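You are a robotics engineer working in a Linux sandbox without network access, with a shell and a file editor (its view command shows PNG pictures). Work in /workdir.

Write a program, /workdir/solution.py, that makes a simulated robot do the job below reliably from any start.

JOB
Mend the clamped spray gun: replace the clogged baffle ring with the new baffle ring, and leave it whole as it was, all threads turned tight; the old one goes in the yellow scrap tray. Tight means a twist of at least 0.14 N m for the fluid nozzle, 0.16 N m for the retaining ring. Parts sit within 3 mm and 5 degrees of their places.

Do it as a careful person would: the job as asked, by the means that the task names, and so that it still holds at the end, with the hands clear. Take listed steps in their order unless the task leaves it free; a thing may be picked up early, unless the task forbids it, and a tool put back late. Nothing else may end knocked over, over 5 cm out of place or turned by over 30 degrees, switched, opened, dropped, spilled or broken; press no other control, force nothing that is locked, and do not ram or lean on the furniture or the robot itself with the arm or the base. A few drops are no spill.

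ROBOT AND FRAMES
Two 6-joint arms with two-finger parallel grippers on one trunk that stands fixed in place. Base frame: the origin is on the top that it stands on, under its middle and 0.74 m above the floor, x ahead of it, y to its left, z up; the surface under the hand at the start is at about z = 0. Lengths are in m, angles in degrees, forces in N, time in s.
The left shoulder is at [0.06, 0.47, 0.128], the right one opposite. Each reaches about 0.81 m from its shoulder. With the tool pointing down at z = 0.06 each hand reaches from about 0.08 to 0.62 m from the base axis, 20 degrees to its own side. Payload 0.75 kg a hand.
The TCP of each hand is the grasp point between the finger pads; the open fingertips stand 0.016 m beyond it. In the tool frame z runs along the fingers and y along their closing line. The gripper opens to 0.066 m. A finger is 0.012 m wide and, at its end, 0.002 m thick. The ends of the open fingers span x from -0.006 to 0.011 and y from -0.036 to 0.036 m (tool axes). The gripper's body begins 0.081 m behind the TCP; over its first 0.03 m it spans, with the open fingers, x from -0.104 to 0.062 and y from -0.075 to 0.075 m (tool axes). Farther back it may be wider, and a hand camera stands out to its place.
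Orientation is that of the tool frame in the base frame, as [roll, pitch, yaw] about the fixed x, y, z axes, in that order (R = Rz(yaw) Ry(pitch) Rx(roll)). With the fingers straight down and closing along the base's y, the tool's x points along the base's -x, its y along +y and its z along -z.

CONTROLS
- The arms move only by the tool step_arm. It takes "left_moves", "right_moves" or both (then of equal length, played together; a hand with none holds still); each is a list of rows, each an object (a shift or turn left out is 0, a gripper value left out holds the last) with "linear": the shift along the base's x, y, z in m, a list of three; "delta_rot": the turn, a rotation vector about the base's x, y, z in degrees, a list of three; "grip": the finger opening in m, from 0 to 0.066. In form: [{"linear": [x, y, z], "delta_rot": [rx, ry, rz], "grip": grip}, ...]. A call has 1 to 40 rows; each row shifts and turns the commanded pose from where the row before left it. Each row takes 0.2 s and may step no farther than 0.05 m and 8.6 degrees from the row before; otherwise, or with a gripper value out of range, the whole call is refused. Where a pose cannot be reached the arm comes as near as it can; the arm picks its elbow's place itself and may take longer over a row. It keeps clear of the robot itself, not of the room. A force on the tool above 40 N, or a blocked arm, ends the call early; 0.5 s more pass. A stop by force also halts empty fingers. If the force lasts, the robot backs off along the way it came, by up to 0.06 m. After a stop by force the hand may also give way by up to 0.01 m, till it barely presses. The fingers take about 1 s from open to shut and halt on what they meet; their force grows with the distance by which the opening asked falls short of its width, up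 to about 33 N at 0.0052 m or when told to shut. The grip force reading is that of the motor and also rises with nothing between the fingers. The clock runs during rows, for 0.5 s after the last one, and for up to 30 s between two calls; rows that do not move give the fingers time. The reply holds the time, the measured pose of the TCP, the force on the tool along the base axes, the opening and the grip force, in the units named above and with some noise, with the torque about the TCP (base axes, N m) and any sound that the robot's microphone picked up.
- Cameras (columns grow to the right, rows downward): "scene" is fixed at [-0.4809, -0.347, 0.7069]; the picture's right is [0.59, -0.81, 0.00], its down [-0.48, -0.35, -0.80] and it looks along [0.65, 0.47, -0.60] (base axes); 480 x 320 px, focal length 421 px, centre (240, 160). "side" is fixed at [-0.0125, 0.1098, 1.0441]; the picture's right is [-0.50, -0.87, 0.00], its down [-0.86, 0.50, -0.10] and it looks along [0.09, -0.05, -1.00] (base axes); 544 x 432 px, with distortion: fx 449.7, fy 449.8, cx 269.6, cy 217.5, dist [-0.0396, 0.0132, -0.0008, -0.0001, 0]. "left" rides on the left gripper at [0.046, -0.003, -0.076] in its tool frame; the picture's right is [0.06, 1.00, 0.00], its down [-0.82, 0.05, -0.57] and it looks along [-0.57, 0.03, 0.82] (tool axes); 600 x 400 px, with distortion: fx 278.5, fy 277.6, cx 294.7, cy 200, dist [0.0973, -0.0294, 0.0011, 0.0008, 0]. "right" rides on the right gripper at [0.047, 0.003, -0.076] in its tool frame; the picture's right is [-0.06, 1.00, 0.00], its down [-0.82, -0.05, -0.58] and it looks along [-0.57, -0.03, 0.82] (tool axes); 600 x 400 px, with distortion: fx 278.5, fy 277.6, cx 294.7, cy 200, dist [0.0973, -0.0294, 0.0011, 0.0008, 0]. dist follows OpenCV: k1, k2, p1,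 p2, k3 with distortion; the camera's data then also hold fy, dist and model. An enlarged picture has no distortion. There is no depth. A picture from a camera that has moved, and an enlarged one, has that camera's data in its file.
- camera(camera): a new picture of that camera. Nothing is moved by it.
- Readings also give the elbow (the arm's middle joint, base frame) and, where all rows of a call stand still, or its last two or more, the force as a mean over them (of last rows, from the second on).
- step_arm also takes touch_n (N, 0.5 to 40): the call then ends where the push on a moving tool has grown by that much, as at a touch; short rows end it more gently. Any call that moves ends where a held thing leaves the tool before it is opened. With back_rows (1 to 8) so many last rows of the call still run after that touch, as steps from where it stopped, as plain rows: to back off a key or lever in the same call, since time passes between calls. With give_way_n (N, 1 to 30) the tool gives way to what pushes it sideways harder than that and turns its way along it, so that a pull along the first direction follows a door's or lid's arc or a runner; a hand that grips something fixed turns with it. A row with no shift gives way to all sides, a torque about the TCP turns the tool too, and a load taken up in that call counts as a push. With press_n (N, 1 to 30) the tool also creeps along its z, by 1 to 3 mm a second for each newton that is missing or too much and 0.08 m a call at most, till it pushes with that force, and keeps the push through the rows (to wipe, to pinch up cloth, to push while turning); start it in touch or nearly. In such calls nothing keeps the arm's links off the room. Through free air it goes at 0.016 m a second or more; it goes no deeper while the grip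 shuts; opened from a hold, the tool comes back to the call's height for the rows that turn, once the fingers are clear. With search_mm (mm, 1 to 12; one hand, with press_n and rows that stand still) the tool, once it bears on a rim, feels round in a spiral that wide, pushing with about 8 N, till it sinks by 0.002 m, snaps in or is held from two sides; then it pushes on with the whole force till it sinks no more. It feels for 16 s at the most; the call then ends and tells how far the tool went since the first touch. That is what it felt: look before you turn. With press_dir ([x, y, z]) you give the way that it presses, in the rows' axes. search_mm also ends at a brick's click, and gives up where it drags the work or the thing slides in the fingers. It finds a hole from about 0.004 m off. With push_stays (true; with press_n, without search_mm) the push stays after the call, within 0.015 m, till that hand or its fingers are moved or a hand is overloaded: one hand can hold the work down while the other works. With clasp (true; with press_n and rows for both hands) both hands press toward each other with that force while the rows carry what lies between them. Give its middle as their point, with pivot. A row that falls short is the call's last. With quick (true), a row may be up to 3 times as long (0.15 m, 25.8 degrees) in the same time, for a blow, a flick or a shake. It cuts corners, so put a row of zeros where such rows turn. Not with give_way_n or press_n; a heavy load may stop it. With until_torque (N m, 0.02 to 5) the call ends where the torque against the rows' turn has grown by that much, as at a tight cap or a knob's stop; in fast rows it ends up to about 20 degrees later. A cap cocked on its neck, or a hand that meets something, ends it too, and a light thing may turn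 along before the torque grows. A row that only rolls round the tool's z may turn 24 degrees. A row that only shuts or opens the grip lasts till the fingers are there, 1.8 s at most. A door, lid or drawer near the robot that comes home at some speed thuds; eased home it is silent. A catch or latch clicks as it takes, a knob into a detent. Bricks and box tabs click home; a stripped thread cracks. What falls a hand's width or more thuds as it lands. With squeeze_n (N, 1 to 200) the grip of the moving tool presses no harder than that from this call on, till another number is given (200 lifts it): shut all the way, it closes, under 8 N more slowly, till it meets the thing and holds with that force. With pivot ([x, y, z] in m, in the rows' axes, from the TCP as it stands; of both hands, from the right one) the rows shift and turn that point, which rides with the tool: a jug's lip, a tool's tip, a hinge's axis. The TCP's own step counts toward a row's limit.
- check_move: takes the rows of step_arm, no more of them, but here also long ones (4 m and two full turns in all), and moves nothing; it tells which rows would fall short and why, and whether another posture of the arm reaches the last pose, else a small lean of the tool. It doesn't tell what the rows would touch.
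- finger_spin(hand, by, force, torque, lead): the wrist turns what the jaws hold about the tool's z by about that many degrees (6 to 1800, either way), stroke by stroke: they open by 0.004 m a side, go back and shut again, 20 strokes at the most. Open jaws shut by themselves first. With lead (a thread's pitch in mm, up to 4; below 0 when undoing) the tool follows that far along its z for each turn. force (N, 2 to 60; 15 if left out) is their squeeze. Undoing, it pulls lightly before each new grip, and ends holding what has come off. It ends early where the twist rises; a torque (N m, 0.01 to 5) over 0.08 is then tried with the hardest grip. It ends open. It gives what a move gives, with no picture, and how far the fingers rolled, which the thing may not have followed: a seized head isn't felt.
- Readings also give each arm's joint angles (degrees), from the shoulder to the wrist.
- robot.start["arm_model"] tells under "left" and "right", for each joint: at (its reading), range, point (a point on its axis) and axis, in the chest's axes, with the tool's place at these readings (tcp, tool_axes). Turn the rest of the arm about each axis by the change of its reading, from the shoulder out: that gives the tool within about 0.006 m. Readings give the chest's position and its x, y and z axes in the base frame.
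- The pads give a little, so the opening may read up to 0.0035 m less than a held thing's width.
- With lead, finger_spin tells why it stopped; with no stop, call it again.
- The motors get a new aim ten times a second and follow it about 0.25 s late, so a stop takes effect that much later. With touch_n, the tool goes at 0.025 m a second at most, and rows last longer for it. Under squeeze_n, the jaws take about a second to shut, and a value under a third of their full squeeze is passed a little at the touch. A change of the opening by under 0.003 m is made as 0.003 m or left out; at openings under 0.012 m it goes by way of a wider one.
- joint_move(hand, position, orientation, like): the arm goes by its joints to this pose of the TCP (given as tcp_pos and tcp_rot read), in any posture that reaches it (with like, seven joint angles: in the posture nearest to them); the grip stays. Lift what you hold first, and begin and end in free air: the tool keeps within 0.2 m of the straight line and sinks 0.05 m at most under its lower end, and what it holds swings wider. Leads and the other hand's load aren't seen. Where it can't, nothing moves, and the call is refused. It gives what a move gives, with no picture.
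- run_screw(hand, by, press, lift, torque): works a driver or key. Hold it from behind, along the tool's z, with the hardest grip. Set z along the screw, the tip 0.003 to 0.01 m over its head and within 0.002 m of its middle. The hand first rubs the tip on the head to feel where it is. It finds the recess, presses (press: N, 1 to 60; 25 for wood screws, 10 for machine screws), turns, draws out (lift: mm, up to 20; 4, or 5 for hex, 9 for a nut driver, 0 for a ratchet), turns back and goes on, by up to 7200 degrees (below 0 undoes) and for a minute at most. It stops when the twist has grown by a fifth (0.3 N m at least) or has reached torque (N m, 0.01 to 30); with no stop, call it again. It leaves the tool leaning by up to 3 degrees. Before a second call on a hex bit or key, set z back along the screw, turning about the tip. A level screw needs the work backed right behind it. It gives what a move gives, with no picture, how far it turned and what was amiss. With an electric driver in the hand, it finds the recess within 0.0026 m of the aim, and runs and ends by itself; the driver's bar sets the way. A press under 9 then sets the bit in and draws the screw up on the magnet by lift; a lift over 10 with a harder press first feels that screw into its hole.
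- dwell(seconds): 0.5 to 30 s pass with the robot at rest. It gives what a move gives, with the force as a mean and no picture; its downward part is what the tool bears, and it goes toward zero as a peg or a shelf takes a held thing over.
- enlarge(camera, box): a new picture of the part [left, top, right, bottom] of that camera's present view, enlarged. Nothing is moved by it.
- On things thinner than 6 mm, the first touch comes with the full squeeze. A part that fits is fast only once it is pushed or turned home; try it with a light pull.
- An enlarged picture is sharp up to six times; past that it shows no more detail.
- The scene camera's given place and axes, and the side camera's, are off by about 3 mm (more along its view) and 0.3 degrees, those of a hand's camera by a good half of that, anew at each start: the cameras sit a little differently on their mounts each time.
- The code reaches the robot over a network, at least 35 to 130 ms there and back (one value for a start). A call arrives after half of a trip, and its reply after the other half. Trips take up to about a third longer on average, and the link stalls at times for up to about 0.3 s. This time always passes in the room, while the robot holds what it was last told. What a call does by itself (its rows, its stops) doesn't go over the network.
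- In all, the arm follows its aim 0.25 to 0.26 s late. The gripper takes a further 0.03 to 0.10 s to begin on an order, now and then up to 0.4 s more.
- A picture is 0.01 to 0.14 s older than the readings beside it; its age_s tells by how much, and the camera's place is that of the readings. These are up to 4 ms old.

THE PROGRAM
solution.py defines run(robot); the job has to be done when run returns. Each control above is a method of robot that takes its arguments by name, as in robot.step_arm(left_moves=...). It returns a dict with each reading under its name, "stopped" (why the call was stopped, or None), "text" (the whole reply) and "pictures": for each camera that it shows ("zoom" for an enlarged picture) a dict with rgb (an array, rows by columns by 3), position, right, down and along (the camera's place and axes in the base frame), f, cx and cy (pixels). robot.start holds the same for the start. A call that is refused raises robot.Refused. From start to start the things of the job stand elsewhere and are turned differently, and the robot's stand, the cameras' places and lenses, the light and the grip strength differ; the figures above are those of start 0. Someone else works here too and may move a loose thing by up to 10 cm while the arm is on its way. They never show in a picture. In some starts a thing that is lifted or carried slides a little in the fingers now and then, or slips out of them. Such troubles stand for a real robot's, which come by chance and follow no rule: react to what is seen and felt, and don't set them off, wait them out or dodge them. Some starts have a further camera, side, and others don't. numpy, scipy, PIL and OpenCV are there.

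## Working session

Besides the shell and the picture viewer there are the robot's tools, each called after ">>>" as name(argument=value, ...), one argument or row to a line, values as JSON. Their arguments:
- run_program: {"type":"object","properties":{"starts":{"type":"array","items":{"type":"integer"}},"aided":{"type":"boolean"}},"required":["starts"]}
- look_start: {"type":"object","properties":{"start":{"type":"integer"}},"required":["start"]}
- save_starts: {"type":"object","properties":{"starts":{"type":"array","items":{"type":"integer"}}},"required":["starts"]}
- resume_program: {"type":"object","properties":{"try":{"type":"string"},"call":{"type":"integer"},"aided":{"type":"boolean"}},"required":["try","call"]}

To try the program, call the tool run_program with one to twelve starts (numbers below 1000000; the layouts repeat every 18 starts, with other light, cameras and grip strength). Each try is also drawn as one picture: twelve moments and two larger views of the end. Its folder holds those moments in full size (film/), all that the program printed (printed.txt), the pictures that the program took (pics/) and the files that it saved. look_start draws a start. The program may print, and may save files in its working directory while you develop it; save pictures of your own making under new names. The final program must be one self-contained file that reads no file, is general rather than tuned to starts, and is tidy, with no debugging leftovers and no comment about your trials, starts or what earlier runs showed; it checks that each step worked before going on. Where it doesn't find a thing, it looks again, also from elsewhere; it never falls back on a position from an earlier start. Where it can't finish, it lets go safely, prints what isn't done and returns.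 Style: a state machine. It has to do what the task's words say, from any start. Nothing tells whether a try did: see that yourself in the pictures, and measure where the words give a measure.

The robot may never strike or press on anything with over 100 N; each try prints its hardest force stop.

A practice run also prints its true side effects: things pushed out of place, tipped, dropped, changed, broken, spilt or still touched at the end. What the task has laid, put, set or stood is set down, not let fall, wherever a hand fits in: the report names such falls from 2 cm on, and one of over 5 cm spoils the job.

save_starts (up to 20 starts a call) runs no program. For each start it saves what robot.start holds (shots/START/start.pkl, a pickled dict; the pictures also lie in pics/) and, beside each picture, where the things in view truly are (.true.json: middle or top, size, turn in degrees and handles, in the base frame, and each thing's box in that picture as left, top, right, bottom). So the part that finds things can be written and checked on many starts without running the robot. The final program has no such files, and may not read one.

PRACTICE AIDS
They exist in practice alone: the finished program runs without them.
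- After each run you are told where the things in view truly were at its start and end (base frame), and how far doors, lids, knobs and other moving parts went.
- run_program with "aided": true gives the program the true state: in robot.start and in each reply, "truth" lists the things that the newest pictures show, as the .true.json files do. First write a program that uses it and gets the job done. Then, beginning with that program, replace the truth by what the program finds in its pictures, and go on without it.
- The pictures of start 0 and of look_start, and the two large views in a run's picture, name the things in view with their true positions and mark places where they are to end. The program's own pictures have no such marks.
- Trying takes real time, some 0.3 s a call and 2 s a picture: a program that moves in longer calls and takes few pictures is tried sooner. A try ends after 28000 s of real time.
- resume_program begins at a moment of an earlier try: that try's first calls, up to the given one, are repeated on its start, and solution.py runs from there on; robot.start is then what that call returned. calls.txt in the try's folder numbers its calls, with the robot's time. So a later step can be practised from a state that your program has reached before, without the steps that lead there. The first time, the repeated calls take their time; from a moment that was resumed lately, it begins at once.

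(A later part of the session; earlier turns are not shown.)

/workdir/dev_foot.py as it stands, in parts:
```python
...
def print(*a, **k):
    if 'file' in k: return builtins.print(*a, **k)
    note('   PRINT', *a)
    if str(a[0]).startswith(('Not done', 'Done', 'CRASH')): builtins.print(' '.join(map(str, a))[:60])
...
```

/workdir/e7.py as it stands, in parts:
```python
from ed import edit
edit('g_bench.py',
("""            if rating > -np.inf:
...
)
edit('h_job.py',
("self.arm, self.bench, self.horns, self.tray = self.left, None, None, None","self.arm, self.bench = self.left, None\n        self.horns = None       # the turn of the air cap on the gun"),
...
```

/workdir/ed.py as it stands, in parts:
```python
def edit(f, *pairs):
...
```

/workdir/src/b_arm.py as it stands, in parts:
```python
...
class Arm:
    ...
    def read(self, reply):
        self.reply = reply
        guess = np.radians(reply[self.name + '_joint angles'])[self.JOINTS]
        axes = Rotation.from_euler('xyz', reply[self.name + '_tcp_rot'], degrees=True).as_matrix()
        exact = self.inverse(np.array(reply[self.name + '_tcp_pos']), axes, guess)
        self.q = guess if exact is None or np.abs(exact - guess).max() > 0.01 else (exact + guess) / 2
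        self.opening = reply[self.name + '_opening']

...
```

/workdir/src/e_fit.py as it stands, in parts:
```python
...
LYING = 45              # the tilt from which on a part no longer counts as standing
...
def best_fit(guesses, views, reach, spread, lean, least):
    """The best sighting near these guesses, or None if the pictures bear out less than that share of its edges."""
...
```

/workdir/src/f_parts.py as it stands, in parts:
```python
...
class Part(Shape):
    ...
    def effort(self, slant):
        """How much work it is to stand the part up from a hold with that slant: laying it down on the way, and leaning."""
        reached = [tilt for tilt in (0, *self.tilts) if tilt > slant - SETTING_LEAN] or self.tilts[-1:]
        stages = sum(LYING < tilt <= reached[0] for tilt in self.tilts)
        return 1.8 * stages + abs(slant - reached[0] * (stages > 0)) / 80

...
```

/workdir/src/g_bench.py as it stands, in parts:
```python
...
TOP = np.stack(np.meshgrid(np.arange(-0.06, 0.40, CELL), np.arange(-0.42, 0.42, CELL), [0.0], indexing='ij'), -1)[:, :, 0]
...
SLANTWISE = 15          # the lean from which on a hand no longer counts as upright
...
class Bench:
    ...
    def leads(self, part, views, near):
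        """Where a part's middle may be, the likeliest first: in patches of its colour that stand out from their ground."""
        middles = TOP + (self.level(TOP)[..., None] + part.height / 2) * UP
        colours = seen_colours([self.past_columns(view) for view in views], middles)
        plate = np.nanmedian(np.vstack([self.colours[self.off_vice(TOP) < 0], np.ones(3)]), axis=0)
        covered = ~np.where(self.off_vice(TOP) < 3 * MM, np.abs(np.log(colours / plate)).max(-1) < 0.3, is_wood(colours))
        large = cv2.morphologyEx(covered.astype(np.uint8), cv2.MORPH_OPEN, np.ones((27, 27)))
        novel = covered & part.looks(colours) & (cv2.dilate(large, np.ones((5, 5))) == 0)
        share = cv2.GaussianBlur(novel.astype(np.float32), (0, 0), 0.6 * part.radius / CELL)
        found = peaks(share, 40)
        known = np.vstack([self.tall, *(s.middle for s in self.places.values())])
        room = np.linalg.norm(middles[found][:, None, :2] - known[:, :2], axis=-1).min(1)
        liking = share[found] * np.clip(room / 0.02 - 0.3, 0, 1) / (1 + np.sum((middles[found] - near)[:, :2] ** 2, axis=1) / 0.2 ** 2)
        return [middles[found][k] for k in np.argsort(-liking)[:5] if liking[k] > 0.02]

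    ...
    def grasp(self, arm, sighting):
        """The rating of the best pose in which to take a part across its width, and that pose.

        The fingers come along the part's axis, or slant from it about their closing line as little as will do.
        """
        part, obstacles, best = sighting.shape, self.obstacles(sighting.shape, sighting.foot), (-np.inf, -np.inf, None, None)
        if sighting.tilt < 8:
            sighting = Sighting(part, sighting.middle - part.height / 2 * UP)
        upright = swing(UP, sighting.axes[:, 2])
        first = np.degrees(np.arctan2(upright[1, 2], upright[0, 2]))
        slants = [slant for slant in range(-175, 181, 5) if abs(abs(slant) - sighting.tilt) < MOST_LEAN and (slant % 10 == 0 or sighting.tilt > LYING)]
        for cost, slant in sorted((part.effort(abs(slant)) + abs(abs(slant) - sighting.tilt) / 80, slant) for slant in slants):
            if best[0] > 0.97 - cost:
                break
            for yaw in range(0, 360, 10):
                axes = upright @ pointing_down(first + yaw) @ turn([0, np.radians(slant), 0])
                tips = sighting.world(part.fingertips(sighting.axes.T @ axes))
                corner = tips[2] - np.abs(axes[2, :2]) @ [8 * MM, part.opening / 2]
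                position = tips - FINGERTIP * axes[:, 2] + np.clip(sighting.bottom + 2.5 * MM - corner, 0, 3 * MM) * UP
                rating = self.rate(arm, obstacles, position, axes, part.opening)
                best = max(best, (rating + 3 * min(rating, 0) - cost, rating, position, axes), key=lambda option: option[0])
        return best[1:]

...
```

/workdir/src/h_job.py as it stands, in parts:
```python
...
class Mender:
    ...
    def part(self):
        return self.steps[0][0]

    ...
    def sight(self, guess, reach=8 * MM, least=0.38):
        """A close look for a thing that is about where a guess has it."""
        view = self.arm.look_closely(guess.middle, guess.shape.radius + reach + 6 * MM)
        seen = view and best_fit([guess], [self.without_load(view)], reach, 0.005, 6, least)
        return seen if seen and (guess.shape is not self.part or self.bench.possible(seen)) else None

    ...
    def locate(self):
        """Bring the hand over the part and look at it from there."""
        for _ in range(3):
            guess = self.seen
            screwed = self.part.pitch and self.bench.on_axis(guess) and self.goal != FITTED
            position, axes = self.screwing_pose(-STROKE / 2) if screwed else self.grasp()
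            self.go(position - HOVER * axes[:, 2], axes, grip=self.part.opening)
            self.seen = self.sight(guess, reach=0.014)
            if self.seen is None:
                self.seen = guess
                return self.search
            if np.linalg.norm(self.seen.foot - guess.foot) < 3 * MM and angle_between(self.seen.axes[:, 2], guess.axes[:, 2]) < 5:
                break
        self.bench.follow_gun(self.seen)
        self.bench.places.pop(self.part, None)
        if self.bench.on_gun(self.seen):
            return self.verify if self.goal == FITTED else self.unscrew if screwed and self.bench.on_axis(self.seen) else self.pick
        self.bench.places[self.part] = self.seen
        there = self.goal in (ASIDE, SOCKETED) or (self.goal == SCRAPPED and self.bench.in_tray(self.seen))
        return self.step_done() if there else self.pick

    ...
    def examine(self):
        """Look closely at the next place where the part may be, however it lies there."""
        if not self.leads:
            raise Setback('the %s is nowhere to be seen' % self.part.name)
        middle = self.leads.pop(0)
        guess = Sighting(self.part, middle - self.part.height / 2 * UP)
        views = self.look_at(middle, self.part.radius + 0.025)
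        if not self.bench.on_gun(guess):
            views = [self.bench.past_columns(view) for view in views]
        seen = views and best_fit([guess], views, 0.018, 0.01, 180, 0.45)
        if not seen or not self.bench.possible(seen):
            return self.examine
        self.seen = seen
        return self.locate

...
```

```bash
cd /workdir && cat src/c_view.py; sed -n 1,305p src/e_fit.py
```

```text
# ---------------------------------------------------------------- pictures

def camera_axes(picture):
    return nearest_rotation(np.array([picture['right'], picture['down'], picture['along']]).T)


def sample(image, pixels):
    if pixels.size == 0:
        return np.zeros(pixels.shape[:-1] + image.shape[2:])
    maps = pixels.reshape(-1, pixels.shape[-2], 2).astype(np.float32)
    return cv2.remap(image, maps, None, cv2.INTER_LINEAR).reshape(pixels.shape[:-1] + image.shape[2:])


def seen_colours(views, points):
    """The colour of each point as most of the views show it; NaN where none does."""
    layers = np.sort([view.colours(points) for view in views], axis=0)
    middle = np.maximum(np.sum(~np.isnan(layers), axis=0) - 1, 0) / 2
    return sum(np.take_along_axis(layers, k.astype(int)[None], 0)[0] for k in (np.floor(middle), np.ceil(middle))) / 2


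class View:
    """A hand camera's picture, taken at the joint readings `q`. Pixel (0, 0) is the middle of the first pixel."""

    def __init__(self, picture, arm, q):
        self.rgb, self.arm, self.q = np.asarray(picture['rgb']), arm, q
        self.focal = np.array([picture['f'], picture.get('fy', picture['f'])], float)
        self.centre = np.array([picture['cx'], picture['cy']], float) - 0.5
        self.dist = np.array(picture.get('dist', np.zeros(5)), float)
        self.size = np.array(self.rgb.shape[1::-1])
        self.hidden = np.zeros(self.rgb.shape[:2], np.uint8)
        self.slope_images = None
        self.place()

    def place(self):
        self.position, self.axes = self.arm.camera_pose(self.q)

    def pixels(self, points):
        local = (points - self.position) @ self.axes
        depth = np.maximum(local[..., 2], 1e-4)
        x, y = np.clip(local[..., 0] / depth, -2, 2), np.clip(local[..., 1] / depth, -1.2, 1.2)
        k1, k2, p1, p2, k3 = self.dist
        r2 = x * x + y * y
        gain = 1 + np.minimum(r2, 2) * (k1 + np.minimum(r2, 2) * k2) + k3 * r2 ** 3
        bent = np.stack([x * gain + 2 * p1 * x * y + p2 * (r2 + 2 * x * x),
                         y * gain + p1 * (r2 + 2 * y * y) + 2 * p2 * x * y], -1)
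        return np.where(local[..., 2:] > 1e-4, self.centre + self.focal * bent, -1e4)

    def slopes(self, pixels):
        """Directions in the camera's own axes, as x / z and y / z."""
        bent = ((np.asarray(pixels, float) - self.centre) / self.focal).reshape(-1, 1, 2)
        return cv2.undistortPointsIter(bent, np.eye(3), self.dist, None, None, (3, 30, 1e-9)).reshape(-1, 2)

    def inside(self, pixels, margin=0):
        return np.all((pixels >= margin) & (pixels <= self.size - 1 - margin), axis=-1)

    def shows(self, pixels):
        return self.inside(pixels, 3) & (sample(self.hidden, pixels) == 0)

    def hide(self, pixels):
        """Leave out all that lies between these pixels."""
        hull = cv2.convexHull(pixels[pixels[:, 0] > -1e4].astype(np.int32).reshape(-1, 1, 2))
        if hull is not None:
            self.hidden = self.hidden | cv2.dilate(cv2.fillConvexPoly(0 * self.hidden, hull, 1), np.ones((9, 9)))

    def colours(self, points):
        """The colours at these points as multiples of the top's colour; NaN where they are not shown."""
        pixels = self.pixels(points)
        return np.where(self.shows(pixels)[..., None], (sample(self.rgb, pixels) + 2.0) / self.arm.top_colour, np.nan).astype(np.float32)

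    def tones(self, blur):
        """The colours on a scale on which grain is about as strong in the dark as in the light."""
        return cv2.GaussianBlur(cv2.LUT(self.rgb, np.sqrt(np.arange(256, dtype=np.float32) + 5)), (0, 0), blur)

    def gradients(self):
        """The slopes of the tones to the right and downward, as multiples of what grain gives."""
        if self.slope_images is None:
            gx, gy = (cv2.Sobel(self.tones(1.0), -1, *order) for order in ((1, 0), (0, 1)))
            grain = max(np.percentile(np.sqrt(np.sum(gx ** 2 + gy ** 2, axis=-1)), 30), 0.15)
            self.slope_images = gx / np.float32(grain), gy / np.float32(grain)
        return self.slope_images


# ---------------------------------------------------------------- round parts in pictures

LYING = 45              # the tilt from which on a part no longer counts as standing


def circle(radius, height, count, middle=(0.0, 0.0)):
    """Points on a level circle, each followed by its tangent."""
    a = np.linspace(0, 2 * np.pi, count, endpoint=False)
    return np.c_[middle[0] + radius * np.cos(a), middle[1] + radius * np.sin(a), np.full(count, height),
                 -np.sin(a), np.cos(a), np.zeros(count)]


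def segment(a, b, count=8):
    """Points on a straight edge, each followed by its tangent."""
    return np.c_[np.linspace(a, b, count + 2)[1:-1], np.tile(unit(np.subtract(b, a, dtype=float)), (count, 1))]


class Shape:
    """A round thing, in mm from the middle of its foot.

    `rims` (radius, height) are the sharp circles by which it is known from above, the first two of them on its upper
    side, and `profile` has all its corners from foot to top; `body` (inner and outer radius, lower and upper height) is
    what may hide them; `face` (radius, height) is a circle on which it shows its `paint`; `marks` are the edges that
    tell its turn, and they repeat after `period` degrees.
    """

    def __init__(self, name, rims, body, face, paint, marks=(), period=360, profile=()):
        self.name, self.paint, self.period = name, paint, period
        self.rims, self.body, self.profile = np.array(rims) * MM, np.array(body) * MM, np.array(profile) * MM
        self.face = circle(face[0] * MM, face[1] * MM, 24)[:, :3]
        self.from_above = np.vstack([circle(r, z, int(24 + 4 * r / MM)) for r, z in self.rims])
        self.marks = np.vstack([np.zeros((0, 6)), *marks]) * np.r_[[MM] * 3, [1] * 3]
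        self.radius, self.height = self.body[:, 1].max(), self.body[:, 3].max()
        self.reversible = len(profile) > 0 and profile[0][0] == profile[-1][0]

    def from_any_side(self, eye):
        """Points on all its circles and on its walls' outlines as an eye sees them, about a millimetre apart."""
        edges = [circle(r, z, int(6 + 5 * r / MM)) for r, z in self.profile]
        for (r0, z0), (r1, z1) in zip(self.profile, self.profile[1:]):
            graze = (r0 + (r1 - r0) * (eye[2] - z0) / (z1 - z0)) / np.hypot(*eye[:2]) if z1 > z0 else 1.0
            for side in (-1, 1) * int(abs(graze) < 1):
                outward = heading(np.degrees(np.arctan2(eye[1], eye[0]) + side * np.arccos(graze)))
                edges.append(segment(r0 * outward + z0 * UP, r1 * outward + z1 * UP, int(1.5 * (z1 - z0) / MM)))
        return np.vstack(edges)

    def depth(self, axis):
        """How far its lowest point is under its middle while its axis points that way."""
        return np.max(self.profile @ [np.hypot(*axis[:2]), -axis[2]]) + self.height / 2 * axis[2]

    def visible(self, points, eye):
        """Which of these points the thing itself does not hide from an eye, all in the thing's own axes."""
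        steps = points[:, None] + unit(eye - points)[:, None] * np.arange(1, 45)[:, None] * MM
        r, z = np.hypot(steps[..., 0], steps[..., 1])[..., None], steps[..., 2:]
        inner, outer, low, high = self.body.T
        return ~np.any((r > inner + 0.2 * MM) & (r < outer - 0.2 * MM) & (z > low) & (z < high - 0.2 * MM), axis=(1, 2))


class Sighting:
    """Where a shape stands: its foot, its axes, and the share of its edges that the pictures bear out."""

    def __init__(self, shape, foot, axes=np.eye(3), support=0.0):
        self.shape, self.foot, self.axes, self.support = shape, np.array(foot, float), axes, support

    @property
    def yaw(self):
        level = swing(self.axes[:, 2], UP) @ self.axes[:, 0]
        return float(np.degrees(np.arctan2(level[1], level[0])))

    @property
    def tilt(self):
        return angle_between(self.axes[:, 2], UP)

    @property
    def middle(self):
        return self.world(self.shape.height / 2 * UP)

    @property
    def bottom(self):
        return self.middle[2] - self.shape.depth(self.axes[:, 2])

    @property
    def slant(self):
        """Of a hold: the angle between the fingers and the part's axis."""
        return 180 - self.tilt

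    def at_rest(self):
        """How a part that is let go in this pose will lie."""
        if self.tilt > LYING:
            return self
        return Sighting(self.shape, at(self.middle, self.bottom), swing(self.axes[:, 2], UP) @ self.axes)

    def flipped(self):
        return Sighting(self.shape, self.world(self.shape.height * UP), self.axes * [1, -1, -1], self.support)

    def world(self, points):
        return self.foot + points @ self.axes.T

    def in_tool(self, position, axes):
        """This sighting in the axes of a tool in that pose: a hold."""
        return Sighting(self.shape, (self.foot - position) @ axes, axes.T @ self.axes, self.support)

    def carried(self, position, axes):
        """Where a part in this hold is when the tool has that pose."""
        return Sighting(self.shape, position + axes @ self.foot, axes @ self.axes, self.support)

    def tool_pose(self, hold, rise=0.0):
        """The tool's pose that brings a part in that hold to here, or that far above."""
        axes = self.axes @ hold.axes.T
        return self.foot + rise * UP - axes @ hold.foot, axes

    def side_on(self, views):
        """Whether more than its upper rims is needed to know it in these views."""
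        return len(self.shape.profile) > 0 and all(angle_between(view.position - self.foot, self.axes[:, 2]) > 58 for view in views)

    def outline(self, view, whole):
        return self.shape.from_any_side((view.position - self.foot) @ self.axes) if whole else self.shape.from_above

    def edges(self, view, local):
        """The edge points that this view shows, with their pixels and the normals there."""
        local = local[self.shape.visible(local[:, :3], (view.position - self.foot) @ self.axes)]
        pixels = view.pixels(self.world(local[:, :3]))
        along = view.pixels(self.world(local[:, :3] + 0.1 * MM * local[:, 3:])) - pixels
        shown = view.shows(pixels) & np.any(along != 0, axis=1)
        return local[shown, :3], pixels[shown], unit(along[shown])[:, ::-1] * [1, -1]

    def painted(self, views):
        """Whether its face has the right colour, as far as the views show it."""
        colours = np.vstack([view.colours(self.world(self.shape.face)) for view in views])
        colours = colours[~np.isnan(colours[:, 0])]
        return len(colours) == 0 or np.mean(self.shape.paint(colours)) > 0.25


def edge_strength(view, pixels, normals):
    """How clearly an edge with that normal runs through each pixel, from 0 to 1."""
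    gx, gy = (sample(g, pixels) for g in view.gradients())
    across = np.linalg.norm(gx * normals[..., :1] + gy * normals[..., 1:], axis=-1)
    along = np.linalg.norm(gy * normals[..., :1] - gx * normals[..., 1:], axis=-1)
    clear = np.maximum(across - 2 * along, 0)
    return clear / (clear + 4)


def rim_map(guess, views, reach, cell):
    """For a grid of places round a guess, across its axis: how well the shape's upper rims would fit there."""
    margin = int(guess.shape.radius / cell) + 2
    steps = np.arange(-int(reach / cell) - margin, int(reach / cell) + margin + 1) * cell
    grid = guess.world(np.stack(np.meshgrid(steps, steps, [0.0]), -1)[:, :, 0])
    total, weight = 0.0, 1e-9
    for radius, height in guess.shape.rims[:2]:
        y, x = np.mgrid[-margin:margin + 1, -margin:margin + 1]
        band = np.exp(-(np.hypot(x, y) - radius / cell) ** 2)
        kernel = band / band.sum() * np.exp(2j * np.arctan2(y, x))
        field, shown = 0.0, 0.0
        for view in views:
            pixels = view.pixels(grid + height * guess.axes[:, 2])
            level = sample(view.tones(max(0.6, 0.5 * cell * view.focal[0] / np.linalg.norm(view.position - guess.foot))), pixels)
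            slope = np.sum(((cv2.Sobel(level, -1, 1, 0) + 1j * cv2.Sobel(level, -1, 0, 1)) / 8) ** 2, axis=-1)
            clear = view.shows(pixels)
            field, shown = field + clear * slope / (np.abs(slope) + 0.02), shown + clear
        share = np.sqrt(radius)
        total = total + share * (cv2.filter2D(field.real, -1, kernel.real) + cv2.filter2D(field.imag, -1, kernel.imag))
        weight = weight + share * (0.25 * len(views) + 0.75 * cv2.filter2D(shown, -1, np.abs(kernel)))
    inner = (slice(margin, -margin),) * 2
    return grid[inner], (total / weight)[inner]


def peaks(score, count):
    """The indices of a map's highest summits."""
    summits = np.argwhere(score == cv2.dilate(score, np.ones((5, 5))))
    return tuple(summits[np.argsort(-score[tuple(summits.T)])[:count]].T)


def candidates(guesses, views, reach, cell, count):
    """The likeliest places of a shape within reach of one of the guesses."""
    found = []
    for guess in guesses:
        grid, score = rim_map(guess, views, reach, cell)
        best = peaks(score, count)
        found += [Sighting(guess.shape, foot, guess.axes, value) for foot, value in zip(grid[best], score[best])]
    return sorted(found, key=lambda s: -s.support)[:count]


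def directions(count):
    """That many directions, spread evenly over all."""
    heights = np.linspace(1, -1, count)
    return np.array([np.sqrt(1 - z * z) * heading(137.508 * k) + z * UP for k, z in enumerate(heights)])


def tumbled(guess, views, reach, lean, count):
    """The likeliest poses of a shape that may lean by that much from a guess, by the edges near its whole outline."""
    shape, cell = guess.shape, 1.5 * MM
    steps = np.arange(-reach, reach + cell / 2, cell)
    shifts = np.stack(np.meshgrid(steps, steps, steps), -1).reshape(-1, 3)
    poses = [guess.axes @ swing(UP, axis) for axis in directions(300) if angle_between(axis, UP) <= lean]
    poses = [Sighting(shape, guess.middle - shape.height / 2 * axes[:, 2], axes) for axes in poses]
    total, shown = np.zeros((len(poses), len(shifts)), np.float32), np.full((len(poses), 1), 20.0)
    for view in views:
        middle, scale = view.pixels(guess.middle), view.focal[0] / np.linalg.norm(view.position - guess.middle)
        size = max(round(cell * scale), 1)
        moves, move = np.unique(np.round((view.pixels(guess.middle + shifts) - middle) / size).astype(int), axis=0, return_inverse=True)
        half = size * (np.abs(moves).max() + int(2 * (shape.radius + shape.height) * scale / size))
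        grid = middle + np.mgrid[-half:half + 1, -half:half + 1].T
        maps = np.array([cv2.GaussianBlur(cv2.dilate(edge_strength(view, grid, heading(15 * k)[:2]) * view.shows(grid), np.ones((size | 1,) * 2)),
                                          (0, 0), 0.5 * size) for k in range(12)])
        for k, pose in enumerate(poses):
            _, pixels, normals = pose.edges(view, pose.outline(view, True)[::2])
            x, y = np.round(pixels - middle + half + size * moves[:, None]).astype(int).clip(0, 2 * half).T
            kind = np.round(np.degrees(np.arctan2(normals[:, 1], normals[:, 0])) / 15).astype(int) % 12
            total[k] += maps[kind[:, None], y, x].sum(0)[move.ravel()]
            shown[k] += len(pixels)
    score, found = total / shown - 0.5 * np.linalg.norm(shifts, axis=1), []
    for k in np.argsort(-score.max(1)):
        if len(found) < count and all(angle_between(poses[k].axes[:, 2], other.axes[:, 2]) > min(lean, 25) for other in found):
            found.append(Sighting(shape, poses[k].foot + shifts[score[k].argmax()], poses[k].axes, score[k].max()))
    return found


def refine(guess, views, windows, spread, lean, whole):
    """Draw a shape onto the edges in the pictures, which are sought within windows (mm) that narrow.

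    `spread` (m, along the guess's axis) and `lean` (degrees) say how far the guess may be out; it is free sideways.
    """
    fit = Sighting(guess.shape, guess.foot, guess.axes)
    firm = 1 / np.r_[0.05, 0.05, spread, np.radians([lean, lean, 20])]
    for window in windows:
        rows, gaps, weights = [], [], []
        for view in views:
            points, pixels, normals = fit.edges(view, fit.outline(view, whole))
            if len(points) == 0:
                continue
            scale = view.focal[0] / np.linalg.norm(view.position - fit.foot)
            half = max(window * MM * scale, 1.5)
            offsets = np.linspace(-half, half, 25)
            strength = edge_strength(view, pixels[:, None] + normals[:, None] * offsets[:, None], normals[:, None])
            summit = np.pad((strength[:, 1:-1] >= strength[:, :-2]) & (strength[:, 1:-1] >= strength[:, 2:]), ((0, 0), (1, 1)))
            liking = strength * summit * np.exp(-0.7 * (offsets / half) ** 2)
            best = liking.argmax(1)
            arms = (fit.world(points) - fit.foot)[:, None]
            nudges = np.concatenate([guess.axes.T + 0 * arms, np.cross(guess.axes.T, arms)], 1)
            shifts = view.pixels(fit.foot + arms + 1e-5 * nudges) - pixels[:, None]
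            rows.append(np.sum(shifts * normals[:, None], -1) / 1e-5 / half)
            gaps.append(offsets[best] / half)
            weights.append((strength * summit)[np.arange(len(best)), best])
        if not rows:
            return fit
        rows, gaps, weights = np.vstack(rows), np.concatenate(gaps), np.concatenate(weights)
        strayed = np.r_[(fit.foot - guess.foot) @ guess.axes, turn_of(fit.axes @ guess.axes.T) @ guess.axes]
        step = np.zeros(6)
        for width in (1.0, 0.5, 0.3, 0.3):
            trust = weights / (1 + ((gaps - rows @ step) / width) ** 2) ** 2
            step = np.linalg.solve(rows.T * trust @ rows + np.diag(firm ** 2), rows.T * trust @ gaps - firm ** 2 * strayed)
        fit.foot, fit.axes = fit.foot + guess.axes @ step[:3], turn(guess.axes @ step[3:]) @ fit.axes
        fit.support = float(np.mean((weights > 0.3) & (np.abs(gaps - rows @ step) < 0.6)))
    return fit


def marks_seen(fit, views, degrees=0.0):
    """How well the views bear out a sighting's marks once it is turned by so much."""
    turned = Sighting(fit.shape, fit.foot, fit.axes @ turn(UP * np.radians(degrees)))
    found = [(view, *turned.edges(view, fit.shape.marks)[1:]) for view in views]
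    return sum(np.sum(edge_strength(view, pixels, normals) - 0.25) for view, pixels, normals in found if len(pixels))


def marks_stand_out(fit, views):
    """By how much a sighting's marks show better than the places between them; below zero where they are missing."""
    count = sum(len(fit.edges(view, fit.shape.marks)[0]) for view in views)
    return marks_seen(fit, views) - marks_seen(fit, views, fit.shape.period / 2) - 0.05 * count


def find_turn(fit, views):
    """Turn a sighting about its own axis till its marks lie on edges."""
    if len(fit.shape.marks) == 0:
        return fit
    angles = np.arange(0, fit.shape.period, 1.0)
    scores = np.array([marks_seen(fit, views, a) for a in angles])
    best = np.argmax(sum(np.roll(scores, k) * w for k, w in ((-2, 1), (-1, 2), (0, 3), (1, 2), (2, 1))))
    near = np.arange(-6, 7)
    summit = scores[(best + near) % len(angles)]
    lift = (summit - summit.min()) ** 2 + 1e-9
    fit.axes = fit.axes @ turn(UP * np.radians(wrap(angles[best] + lift @ near / lift.sum(), fit.shape.period)))
    return fit


def best_fit(guesses, views, reach, spread, lean, least):
    """The best sighting near these guesses, or None if the pictures bear out less than that share of its edges."""
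    pixel = min(np.linalg.norm(view.position - guesses[0].foot) / view.focal[0] for view in views)
    cell = float(np.clip(2 * pixel, 0.5 * MM, 1.2 * MM))
    windows = np.array([2.4, 1.6, 1.0, 0.6, 0.4, 0.4]) * cell / MM
    whole = max(lean, guesses[0].tilt) > LYING or guesses[0].side_on(views)
    if whole or len(guesses) > 1:
        windows = np.r_[2.0, 2.0, windows]
    if whole:
        starts = tumbled(guesses[0], views, reach, max(lean, 20), 2 + int(lean / 30))
    else:
        starts = candidates(guesses, views, reach, cell, 3 + len(guesses) // 4)
    fits = [refine(start, views, windows, spread, min(lean, 15), whole) for start in starts]
    if lean > 90:
        fits += [refine(fit.flipped(), views, windows, spread, 15, whole) for fit in sorted(fits, key=lambda s: s.support)[-2:]]
    fits = [fit for fit in fits if fit.support >= least * (0.7 if whole else 1) and fit.painted(views)]
    if not fits:
        return None
    fit = max(fits, key=lambda s: s.support)
    ways = [find_turn(way, views) for way in ([fit, fit.flipped()] if fit.shape.reversible else [fit])]
    return max(ways, key=lambda way: marks_stand_out(way, views) - way.tilt / 180)
```

```bash
cd /workdir && cat > ex.py <<'E'
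import sys,glob,re,numpy as np
rows=[]
for run in sys.argv[1:]:
  for d in sorted(glob.glob(f'runs/{run}*_start*')):
    try: L=open(d+'/notes.txt').read().split('\n')
    except: continue
    st=''
    for l in L:
        m=re.match(r'([A-Z_]+) t ',l)
        if m: st=m[1]
        m=re.match(r'\s+fit\s+(.*?) \[(.*?)\] tilt (\S+) yaw \S+ sup (\S+) views (\d+) pic \d+ TRUE \[(.*?)\] z (\S+) tilt (\S+)',l)
        if m and (st=='EXAMINE' or (st=='LOCATE' and float(m[3])>45)):
            p=np.array(m[2].split(),float); t=np.array(m[6].split(),float)
            rows.append((st,m[1][:6],np.linalg.norm(p[:2]-t)<32,float(m[4])))
for st in ('EXAMINE','LOCATE'):
  for n in sorted({r[1] for r in rows}):
    for ok in (True,False):
        v=sorted(r[3] for r in rows if r[:3]==(st,n,ok))
        if v: print(st,n,ok,len(v),' '.join('%.2f'%x for x in (v if len(v)<14 else v[:10]+v[-3:])))
E
python3 ex.py 02 01
```

```text
EXAMINE air ca True 9 0.39 0.43 0.43 0.48 0.52 0.62 0.66 0.77 0.77
EXAMINE clogge True 4 0.44 0.44 0.44 0.58
EXAMINE fluid  True 26 0.39 0.41 0.41 0.41 0.42 0.42 0.43 0.43 0.43 0.43 0.59 0.62 0.65
EXAMINE fluid  False 2 0.35 0.47
EXAMINE new ba True 5 0.50 0.54 0.70 0.77 0.78
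EXAMINE retain True 6 0.41 0.61 0.61 0.63 0.64 0.69
LOCATE air ca True 4 0.43 0.61 0.69 0.81
LOCATE clogge True 10 0.63 0.64 0.65 0.66 0.68 0.68 0.68 0.69 0.69 0.70
LOCATE fluid  True 21 0.33 0.50 0.53 0.56 0.56 0.58 0.58 0.58 0.59 0.59 0.64 0.68 0.69
LOCATE fluid  False 4 0.28 0.29 0.32 0.32
LOCATE retain True 1 0.47
```

```bash
cd /workdir && cat > /tmp/e.py <<'E'
from ed import edit
edit('g_bench.py',
 ("""        for cost, slant in sorted((part.effort(abs(slant)) + abs(abs(slant) - sighting.tilt) / 80, slant) for slant in slants):
""","""        costs = [part.effort(abs(slant)) + abs(abs(slant) - sighting.tilt) / 80 + 0.6 * (slant < -SLANTWISE) for slant in slants]
        for cost, slant in sorted(zip(costs, slants)):
"""),
 ("""        The fingers come along the part's axis, or slant from it about their closing line as little as will do.
""","""        The fingers come along the part's axis, or slant from it about their closing line as little as will do,
        and rather so that the camera is on the side of its top.
"""),
 ("""        novel = covered & part.looks(colours) & (cv2.dilate(large, np.ones((5, 5))) == 0)
""","""        novel = covered & part.looks(colours) & (cv2.dilate(large, np.ones((5, 5))) == 0) & (TOP[..., 0] > -0.035)
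"""))
edit('h_job.py',
 ("self.seen = self.sight(guess, reach=0.014)","self.seen = self.sight(guess, reach=0.014, least=0.38 if guess.tilt < LYING else 0.48)"),
 ("best_fit([guess], views, 0.018, 0.01, 180, 0.45)","best_fit([guess], views, 0.018, 0.01, 180, 0.53)"))
E
PYTHONPATH=/workdir python3 /tmp/e.py && ./build.sh && cat src/d_calib.py | head -60
```

```text
1994 solution.py


# ---------------------------------------------------------------- calibration

def fixed_pixels(views):
    """The pixels that show the fingers: dark in all of one hand camera's pictures."""
    grey = np.array([cv2.GaussianBlur(cv2.cvtColor(v.rgb, cv2.COLOR_RGB2GRAY), (0, 0), 1.5) for v in views], float)
    dark = np.percentile(grey / np.percentile(grey, 80, axis=(1, 2))[:, None, None], 70, axis=0) < 0.5
    return cv2.dilate(dark.astype(np.uint8), np.ones((15, 15), np.uint8))


def finger_edges():
    """Points on the outline of the open fingers' ends (tool axes), each followed by its tangent."""
    corners = np.array([[14.9, 39.4, -8], [9.0, 33, 16], [-2.0, 33, 16], [-5.0, 33, -9]])
    edges = np.vstack([segment(a, b, 16)[1:-1] for a, b in zip(corners, corners[1:])]) * np.r_[[MM] * 3, [1] * 3]
    return np.vstack([edges, edges * [1, -1, 1, -1, 1, -1]])


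def finger_shift(arm, views):
    """How far the fingers are from where the camera's given place on the hand would have them."""
    view, edges = views[0], finger_edges()
    position, axes = arm.pose(view.q)
    grey = cv2.GaussianBlur(np.percentile([v.rgb.mean(2) for v in views], 75, axis=0).astype(np.float32), (0, 0), 1.0)
    along = np.diff([view.pixels(position + (edges[:, :3] + k * MM * edges[:, 3:]) @ axes.T) for k in (0, 1)], axis=0)[0]
    outward = unit(along)[:, ::-1] * [-1, 1]
    shift = np.zeros(3)
    for step in (0.6 * MM, 0.1 * MM):
        shifts = shift + step * np.mgrid[-9:10, -9:10, -14:15].reshape(3, -1).T
        pixels = view.pixels(position + (edges[:, :3] + shifts[:, None]) @ axes.T)
        contrast = np.clip(sample(grey, pixels + outward) - sample(grey, pixels - outward), 0, None)
        shift = shifts[np.argmax(np.sum(contrast / (contrast + 60), axis=1))]
    return shift


def features(view):
    grey = cv2.cvtColor(view.rgb, cv2.COLOR_RGB2GRAY)
    sift = cv2.SIFT_create(2000, contrastThreshold=0.008, enable_precise_upscale=True)
    points, marks = sift.detectAndCompute(grey, 1 - view.hidden)
    if marks is None:
        return np.zeros((0, 2)), np.zeros((0, 128), np.float32)
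    return view.slopes([p.pt for p in points]), np.sqrt(marks / np.maximum(marks.sum(1, keepdims=True), 1))


def matched_tracks(views, found):
    """Points seen in several pictures, as arrays of picture number, point number and direction."""
    first = np.cumsum([0] + [len(slopes) for slopes, _ in found])
    links = []
    for i, (slopes_i, marks_i) in enumerate(found):
        for j, (slopes_j, marks_j) in enumerate(found[:i]):
            if min(len(slopes_i), len(slopes_j)) < 20 or views[i].axes[:, 2] @ views[j].axes[:, 2] < 0.45:
                continue
            likeness = marks_i @ marks_j.T
            best = likeness.argmax(1)
            gaps = np.sqrt(np.maximum(2 - 2 * np.partition(likeness, -2, axis=1)[:, -2:], 0))
            a = np.flatnonzero((likeness.argmax(0)[best] == np.arange(len(best))) & (gaps[:, 1] < 0.8 * gaps[:, 0]))
            ray_a = unit(np.c_[slopes_i[a], np.ones(len(a))] @ views[i].axes.T)
            ray_b = unit(np.c_[slopes_j[best[a]], np.ones(len(a))] @ views[j].axes.T)
            normal = unit(np.cross(views[i].position - views[j].position, ray_a))
            a = a[np.abs(np.sum(normal * ray_b, 1)) < 0.25]
            if len(a) < 14:
```

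>>> run_program(
  starts=[50,51,52,53,54,55,56,57],
  aided=true,
)

```text
start 50: the program ran to its end; ended at 978 s after 728 calls; force stops 0; side effects: none; picture: runs/028_start50/film.png
truly, at the start (base frame, m): new baffle ring middle [0.159, 0.184, 0.017], turned 112.0 degrees; air cap middle [0.179, 0.04, 0.155], turned -90.0 degrees; retaining ring middle [0.179, 0.04, 0.136], turned -90.0 degrees; scrap top [0.14, -0.238, 0.004], turned -58.0 degrees; spray gun leaflet middle [0.353, 0.052, 0.133], turned -91.0 degrees; clamped spray gun middle [0.179, 0.01, 0.068], turned -90.0 degrees; gun parts board middle [0.129, 0.24, 0.014], turned -74.0 degrees; lacquer bottle middle [0.179, -0.71, 0.02], turned -180.0 degrees; yellow scrap tray middle [0.14, -0.238, 0.015], turned -58.0 degrees; red touch-up bottle middle [0.079, -0.7, 0.02], turned -180.0 degrees
truly, at the end (base frame, m): new baffle ring middle [0.179, 0.039, 0.135], turned 180.0 degrees; air cap middle [0.179, 0.04, 0.156], turned 90.0 degrees; fluid nozzle middle [0.179, 0.04, 0.142], turned -134.0 degrees; retaining ring middle [0.179, 0.04, 0.136], turned -13.0 degrees; clogged baffle ring middle [0.144, -0.238, 0.009], turned -105.0 degrees; scrap top [0.14, -0.238, 0.004], turned -58.0 degrees; gun parts board middle [0.129, 0.239, 0.014], turned -74.0 degrees; spray gun leaflet middle [0.353, 0.052, 0.133], turned -91.0 degrees; yellow scrap tray middle [0.14, -0.238, 0.015], turned -58.0 degrees; clamped spray gun middle [0.179, 0.01, 0.068], turned -90.0 degrees
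Done.

start 51: the program ran to its end; ended at 927 s after 674 calls; force stops 0; side effects: none; picture: runs/028_start51/film.png
truly, at the start (base frame, m): new baffle ring middle [0.08, 0.283, 0.014], turned -31.0 degrees; air cap middle [0.179, 0.04, 0.155], turned -90.0 degrees; retaining ring middle [0.179, 0.04, 0.136], turned -90.0 degrees; scrap top [0.118, -0.202, 0.004], turned -94.0 degrees; spray gun leaflet middle [0.394, 0.061, 0.133], turned -96.0 degrees; gun parts board middle [0.163, 0.24, 0.014], turned -102.0 degrees; clamped spray gun middle [0.179, 0.01, 0.068], turned -90.0 degrees; lacquer bottle middle [0.179, -0.71, 0.02], turned -180.0 degrees; red touch-up bottle middle [0.079, -0.7, 0.02], turned -180.0 degrees
truly, at the end (base frame, m): new baffle ring middle [0.179, 0.041, 0.135], turned 90.0 degrees; air cap middle [0.179, 0.04, 0.156], turned -88.0 degrees; fluid nozzle middle [0.179, 0.04, 0.142], turned -88.0 degrees; retaining ring middle [0.179, 0.04, 0.136], turned -98.0 degrees; clogged baffle ring middle [0.118, -0.201, 0.009], turned -88.0 degrees; scrap top [0.118, -0.202, 0.004], turned -94.0 degrees; gun parts board middle [0.162, 0.241, 0.014], turned -102.0 degrees; spray gun leaflet middle [0.394, 0.061, 0.133], turned -96.0 degrees; clamped spray gun middle [0.179, 0.01, 0.068], turned -90.0 degrees; yellow scrap tray middle [0.118, -0.202, 0.015], turned -94.0 degrees
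Done.

start 52: the program ran to its end; ended at 1501 s after 724 calls; force stops 0; side effects: none; picture: runs/028_start52/film.png
truly, at the start (base frame, m): new baffle ring middle [0.123, 0.255, 0.017], turned -20.0 degrees; air cap middle [0.129, -0.01, 0.155], turned -90.0 degrees; retaining ring middle [0.129, -0.01, 0.136], turned -90.0 degrees; scrap top [0.035, -0.237, 0.004], turned -82.0 degrees; spray gun leaflet middle [0.306, -0.036, 0.133], turned -93.0 degrees; clamped spray gun middle [0.129, -0.04, 0.068], turned -90.0 degrees; gun parts board middle [0.077, 0.203, 0.014], turned -99.0 degrees; yellow scrap tray middle [0.035, -0.237, 0.015], turned -82.0 degrees
truly, at the end (base frame, m): new baffle ring middle [0.129, -0.01, 0.135], turned -45.0 degrees; air cap middle [0.109, 0.217, 0.026], turned -69.0 degrees; fluid nozzle middle [0.129, -0.01, 0.142], turned -78.0 degrees; retaining ring middle [0.06, 0.18, 0.024], turned -34.0 degrees; clogged baffle ring middle [0.028, -0.227, 0.009], turned -86.0 degrees; scrap top [0.035, -0.236, 0.004], turned -82.0 degrees; gun parts board middle [0.077, 0.203, 0.014], turned -99.0 degrees; spray gun leaflet middle [0.306, -0.036, 0.133], turned -93.0 degrees; yellow scrap tray middle [0.035, -0.236, 0.015], turned -82.0 degrees; clamped spray gun middle [0.129, -0.04, 0.068], turned -90.0 degrees
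Not done: air cap not fitted; retaining ring not fitted

start 53: the program ran to its end; ended at 1144 s after 851 calls; force stops 0; side effects: none; picture: runs/028_start53/film.png
truly, at the start (base frame, m): new baffle ring middle [0.021, 0.295, 0.017], turned -113.0 degrees; air cap middle [0.129, 0.04, 0.155], turned -90.0 degrees; retaining ring middle [0.129, 0.04, 0.136], turned -90.0 degrees; scrap top [0.043, -0.196, 0.004], turned -99.0 degrees; spray gun leaflet middle [0.318, 0.016, 0.133], turned -90.0 degrees; gun parts board middle [0.094, 0.245, 0.014], turned -94.0 degrees; lacquer bottle middle [0.129, -0.71, 0.02], turned -180.0 degrees; clamped spray gun middle [0.129, 0.01, 0.068], turned -90.0 degrees
truly, at the end (base frame, m): new baffle ring middle [0.129, 0.04, 0.135], turned -135.0 degrees; air cap middle [0.129, 0.04, 0.156], turned -93.0 degrees; fluid nozzle middle [0.129, 0.04, 0.142], turned 85.0 degrees; retaining ring middle [0.129, 0.04, 0.136], turned -50.0 degrees; clogged baffle ring middle [0.039, -0.194, 0.009], turned -75.0 degrees; scrap top [0.043, -0.196, 0.004], turned -99.0 degrees; gun parts board middle [0.094, 0.245, 0.014], turned -94.0 degrees; spray gun leaflet middle [0.318, 0.016, 0.133], turned -90.0 degrees; clamped spray gun middle [0.129, 0.01, 0.068], turned -90.0 degrees; yellow scrap tray middle [0.043, -0.196, 0.015], turned -99.0 degrees
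Done.

start 54: the program ran to its end; ended at 857 s after 627 calls; force stops 0; side effects: none; picture: runs/028_start54/film.png
truly, at the start (base frame, m): new baffle ring middle [0.111, 0.226, 0.017], turned -48.0 degrees; air cap middle [0.179, 0.04, 0.155], turned -90.0 degrees; retaining ring middle [0.179, 0.04, 0.136], turned -90.0 degrees; scrap top [0.135, -0.203, 0.004], turned -83.0 degrees; spray gun leaflet middle [0.397, 0.097, 0.133], turned -104.0 degrees; clamped spray gun middle [0.179, 0.01, 0.068], turned -90.0 degrees; gun parts board middle [0.143, 0.277, 0.014], turned -84.0 degrees; lacquer bottle middle [0.179, -0.71, 0.02], turned -180.0 degrees; red touch-up bottle middle [0.079, -0.7, 0.02], turned -180.0 degrees; yellow scrap tray middle [0.135, -0.203, 0.015], turned -83.0 degrees
truly, at the end (base frame, m): new baffle ring middle [0.178, 0.04, 0.135], turned -45.0 degrees; air cap middle [0.179, 0.04, 0.156], turned -88.0 degrees; fluid nozzle middle [0.179, 0.04, 0.142], turned -88.0 degrees; retaining ring middle [0.179, 0.04, 0.136], turned -98.0 degrees; clogged baffle ring middle [0.133, -0.196, 0.009], turned -90.0 degrees; scrap top [0.135, -0.203, 0.004], turned -83.0 degrees; gun parts board middle [0.144, 0.276, 0.014], turned -83.0 degrees; spray gun leaflet middle [0.397, 0.097, 0.133], turned -104.0 degrees; yellow scrap tray middle [0.135, -0.203, 0.015], turned -83.0 degrees; clamped spray gun middle [0.179, 0.01, 0.068], turned -90.0 degrees
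Done.

start 55: the program ran to its end; ended at 847 s after 635 calls; force stops 0; side effects: none; picture: runs/028_start55/film.png
truly, at the start (base frame, m): new baffle ring middle [0.067, 0.294, 0.017], turned -15.0 degrees; air cap middle [0.129, 0.04, 0.155], turned -90.0 degrees; retaining ring middle [0.129, 0.04, 0.136], turned -90.0 degrees; scrap top [0.093, -0.238, 0.004], turned -96.0 degrees; spray gun leaflet middle [0.345, 0.099, 0.133], turned -88.0 degrees; clamped spray gun middle [0.129, 0.01, 0.068], turned -90.0 degrees; gun parts board middle [0.013, 0.269, 0.014], turned -96.0 degrees; lacquer bottle middle [0.129, -0.71, 0.02], turned -180.0 degrees; yellow scrap tray middle [0.093, -0.238, 0.015], turned -96.0 degrees
truly, at the end (base frame, m): new baffle ring middle [0.13, 0.04, 0.135], turned 0.0 degrees; air cap middle [0.129, 0.04, 0.155], turned -89.0 degrees; fluid nozzle middle [0.129, 0.04, 0.142], turned -76.0 degrees; retaining ring middle [0.129, 0.04, 0.136], turned -63.0 degrees; clogged baffle ring middle [0.097, -0.237, 0.009], turned -90.0 degrees; scrap top [0.093, -0.238, 0.004], turned -96.0 degrees; spray gun leaflet middle [0.345, 0.099, 0.133], turned -88.0 degrees; gun parts board middle [0.013, 0.268, 0.014], turned -97.0 degrees; yellow scrap tray middle [0.093, -0.238, 0.015], turned -96.0 degrees; clamped spray gun middle [0.129, 0.01, 0.068], turned -90.0 degrees
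Done.

start 56: the program ran to its end; ended at 1636 s after 753 calls; force stops 0; side effects: none; picture: runs/028_start56/film.png
truly, at the start (base frame, m): new baffle ring middle [0.108, 0.241, 0.017], turned -143.0 degrees; air cap middle [0.179, 0.04, 0.155], turned -90.0 degrees; retaining ring middle [0.179, 0.04, 0.136], turned -90.0 degrees; scrap top [0.107, -0.217, 0.004], turned -61.0 degrees; spray gun leaflet middle [0.36, 0.091, 0.133], turned -91.0 degrees; clamped spray gun middle [0.179, 0.01, 0.068], turned -90.0 degrees; gun parts board middle [0.142, 0.274, 0.014], turned -87.0 degrees; yellow scrap tray middle [0.107, -0.217, 0.015], turned -61.0 degrees
truly, at the end (base frame, m): new baffle ring middle [0.18, 0.04, 0.135], turned -135.0 degrees; air cap middle [0.137, 0.265, 0.026], turned -51.0 degrees; fluid nozzle middle [0.179, 0.04, 0.142], turned -99.0 degrees; retaining ring middle [0.184, 0.302, 0.024], turned -57.0 degrees; clogged baffle ring middle [0.11, -0.217, 0.009], turned -90.0 degrees; scrap top [0.107, -0.217, 0.004], turned -61.0 degrees; gun parts board middle [0.142, 0.273, 0.014], turned -87.0 degrees; spray gun leaflet middle [0.36, 0.091, 0.133], turned -91.0 degrees; yellow scrap tray middle [0.107, -0.217, 0.015], turned -61.0 degrees; clamped spray gun middle [0.179, 0.01, 0.068], turned -90.0 degrees
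Not done: air cap not fitted; retaining ring not fitted

start 57: the program ran to its end; ended at 860 s after 618 calls; force stops 0; side effects: none; picture: runs/028_start57/film.png
truly, at the start (base frame, m): new baffle ring middle [0.15, 0.189, 0.017], turned 150.0 degrees; air cap middle [0.129, 0.04, 0.155], turned -90.0 degrees; retaining ring middle [0.129, 0.04, 0.136], turned -90.0 degrees; scrap top [0.158, -0.226, 0.004], turned -82.0 degrees; spray gun leaflet middle [0.333, 0.081, 0.133], turned -94.0 degrees; clamped spray gun middle [0.129, 0.01, 0.068], turned -90.0 degrees; gun parts board middle [0.083, 0.248, 0.014], turned -76.0 degrees; yellow scrap tray middle [0.158, -0.226, 0.015], turned -82.0 degrees; lacquer bottle middle [0.129, -0.71, 0.02], turned -180.0 degrees
truly, at the end (base frame, m): new baffle ring middle [0.129, 0.04, 0.135], turned -45.0 degrees; air cap middle [0.129, 0.04, 0.155], turned -87.0 degrees; fluid nozzle middle [0.129, 0.04, 0.142], turned -164.0 degrees; retaining ring middle [0.129, 0.04, 0.136], turned -92.0 degrees; clogged baffle ring middle [0.16, -0.222, 0.009], turned -105.0 degrees; scrap top [0.158, -0.226, 0.004], turned -82.0 degrees; spray gun leaflet middle [0.333, 0.081, 0.133], turned -94.0 degrees; gun parts board middle [0.084, 0.245, 0.014], turned -78.0 degrees; yellow scrap tray middle [0.158, -0.226, 0.015], turned -82.0 degrees; clamped spray gun middle [0.129, 0.01, 0.068], turned -90.0 degrees
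Done.
```

```bash
cd /workdir; python3 sm.py 028; cat rs.sh; cat nn.sh
```

```text
028_start50 OK 978.1 728 F14 .21/.30/.32 .16/.33/.31 | ! 522 stopped in row 5 (left hand): held thing left tool; commanded pose is now measured o; check_mount@521 left arm was stopped: stopped in row 5 (left hand): held thing left to; search@526 CAP/fitted; lower@608 RET does not go down 
028_start51 OK 927.2 674 F22 .13/.26/.30 .18/.44/.64 | lower@213 NOZ does not go down 
028_start52 FAIL 1501.4 724 F13 .09/.21/.33 | ! 162 stopped in row 16 (left hand): held thing left tool; commanded pose is now measured ; check_ground@161 left arm was stopped: stopped in row 16 (left hand): held thing left t; search@166 CAP/aside; find_place@277 place for OLD had to be sought again; search@527 CAP/fitted; search@550 CAP/fitted; search@572 CAP/fitted; search@594 CAP/fitted; search@617 CAP/fitted ...6 more
028_start53 OK 1143.9 851 F13 .12/.25/.30 .25/.34/.39 .22/.33/.45 | inspect@607 The CAP has turned.; verify@672 The CAP does not sit right yet. 
028_start54 OK 857.1 627 F15 .19/.32/.28 .34/.22/.67 |  
028_start55 OK 847.1 635 F10 .09/.21/.29 .29/.18/.56 |  
028_start56 FAIL 1636.4 753 F14 .14/.26/.32 | ! 144 stopped in row 12 (left hand): held thing left tool; commanded pose is now measured ; check_ground@143 left arm was stopped: stopped in row 12 (left hand): held thing left t; search@148 CAP/aside; search@285 NEW/fitted; search@553 CAP/fitted; search@575 CAP/fitted; search@598 CAP/fitted; search@621 CAP/fitted; search@643 CAP/fitted ...6 more
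028_start57 OK 860.4 618 F14 .13/.23/.26 .19/.36/.62 | lower@337 NOZ does not go down 
#!/bin/bash
# compact story: rs.sh run from to
./nn.sh $1 $2 $3 200 | grep -v "settle\|mv miss\|^BEGIN\|parts board\|capyaw\|thud\|^RECOVER\|^CARRY" | sed -E 's/^([A-Z_]+) t [0-9]+ call ([0-9]+) pic.*/\1\2/; s/ views 3//; s/ y-?[0-9.]+//g; s/ pic / #/; s/PRINT Setback://; s/\.[0-9]([] ])/\1/g; s/\. / /g; s/\.\]/]/g; s/^ +//; s/^fit //' | awk '/^[A-Z_]+[0-9]+$/{printf "%s%s", (p?" ":"\n"), $0; p=1; next} {printf " | %s", $0; p=0}' | cut -c1-${4:-200}; echo
#!/bin/bash
# nn.sh run from_call to_call
awk -v a=$2 -v b=$3 '/^[A-Z_]+ t [0-9]+ call/{c=$5} c>=a && c<=b' runs/$1/notes.txt | sed 's/views 1 //; s/tilt /t/g; s/ yaw / y/g; s/retaining ring/RET/g; s/air cap/CAP/g; s/fluid nozzle/NOZ/g; s/new baffle ring/NEW/g; s/clogged baffle ring/OLD/g; s/  */ /g; s/\[ /[/g' | cut -c1-${4:-130}
```

```bash
cd /workdir && ./rs.sh 028_start52 155 215 260; echo; ./rs.sh 028_start52 520 575 260; echo =====;  ./rs.sh 028_start56 140 190 260; echo; ./rs.sh 028_start56 548 580 260
```

```text
LIFT159 | CAP [128 -7 166] t1 sup 0.79 #40 TRUE [129 -8] z 165 t1
CHECK_GROUND161 | ! 162 stopped in row 16 (left hand): the held thing left the tool; the commanded pose is now the measured one | the left arm was stopped: stopped in row 16 (left hand): the held thing left the tool; the commanded pose is now the measured one
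SEARCH166 EXAMINE180 | CAP [87 85 16] t96 sup 0.42 #50 TRUE [102 82] z -8 t99
LOCATE186 | CAP [86 85 15] t99 sup 0.73 #51 TRUE [102 82] z -8 t99
LOCATE189 | NOZ [129 -8 125] t0 sup 0.82 #52 TRUE [129 -10] z 125 t0
UNSCREW191 | NOZ [129 -9 126] t0 sup 0.82 #53 TRUE [129 -10] z 126 t0 | NOZ [129 -9 127] t0 sup 0.80 #54 TRUE [129 -10] z 127 t0 | NOZ [129 -9 128] t0 sup 0.74 #55 TRUE [129 -10] z 128 t0



VERIFY524 | CAP [94 213 27 ] t96 sup 0.39 #104 TRUE [109 217] z 4 t99
LOCATE525 | CAP None #105 TRUE [109 217] z 4 t99
SEARCH527 EXAMINE541 | CAP [94 213 29] t99 sup 0.51 #115 TRUE [109 217] z 4 t99
LOCATE547 | CAP None #116 TRUE [109 217] z 4 t99
SEARCH550 EXAMINE564 | CAP [94 213 29] t99 sup 0.47 #126 TRUE [109 217] z 4 t99
LOCATE570 | CAP None #127 TRUE [109 217] z 4 t99
SEARCH572

=====

LIFT141 | CAP [188 35 168] t0 sup 0.74 #40 TRUE [179 38] z 168 t1
CHECK_GROUND143 | ! 144 stopped in row 12 (left hand): the held thing left the tool; the commanded pose is now the measured one | the left arm was stopped: stopped in row 12 (left hand): the held thing left the tool; the commanded pose is now the measured one
SEARCH148 EXAMINE162 | CAP [159 151 15] t99 sup 0.40 #50 TRUE [165 162] z -8 t99
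LOCATE168 | CAP [160 152 15] t98 sup 0.48 #51 TRUE [165 162] z -8 t99
LOCATE170 | NOZ [188 36 124] t0 sup 0.77 #52 TRUE [179 40] z 125 t0
UNSCREW172 | NOZ [188 36 125] t0 sup 0.74 #53 TRUE [179 40] z 126 t0 | NOZ [188 36 127 ] t0 sup 0.76 #54 TRUE [179 40] z 127 t0 | NOZ [188 36 127] t0 sup 0.82 #55 TRUE [179 40] z 128 t0



VERIFY550 | CAP [157 271 27] t99 sup 0.42 #116 TRUE [137 265] z 4 t99
LOCATE551 | CAP None #117 TRUE [137 265] z 4 t99
SEARCH553 EXAMINE567 | CAP [156 271 28] t99 sup 0.43 #127 TRUE [137 265] z 4 t99
LOCATE573 | CAP None #128 TRUE [137 265] z 4 t99
SEARCH575
```

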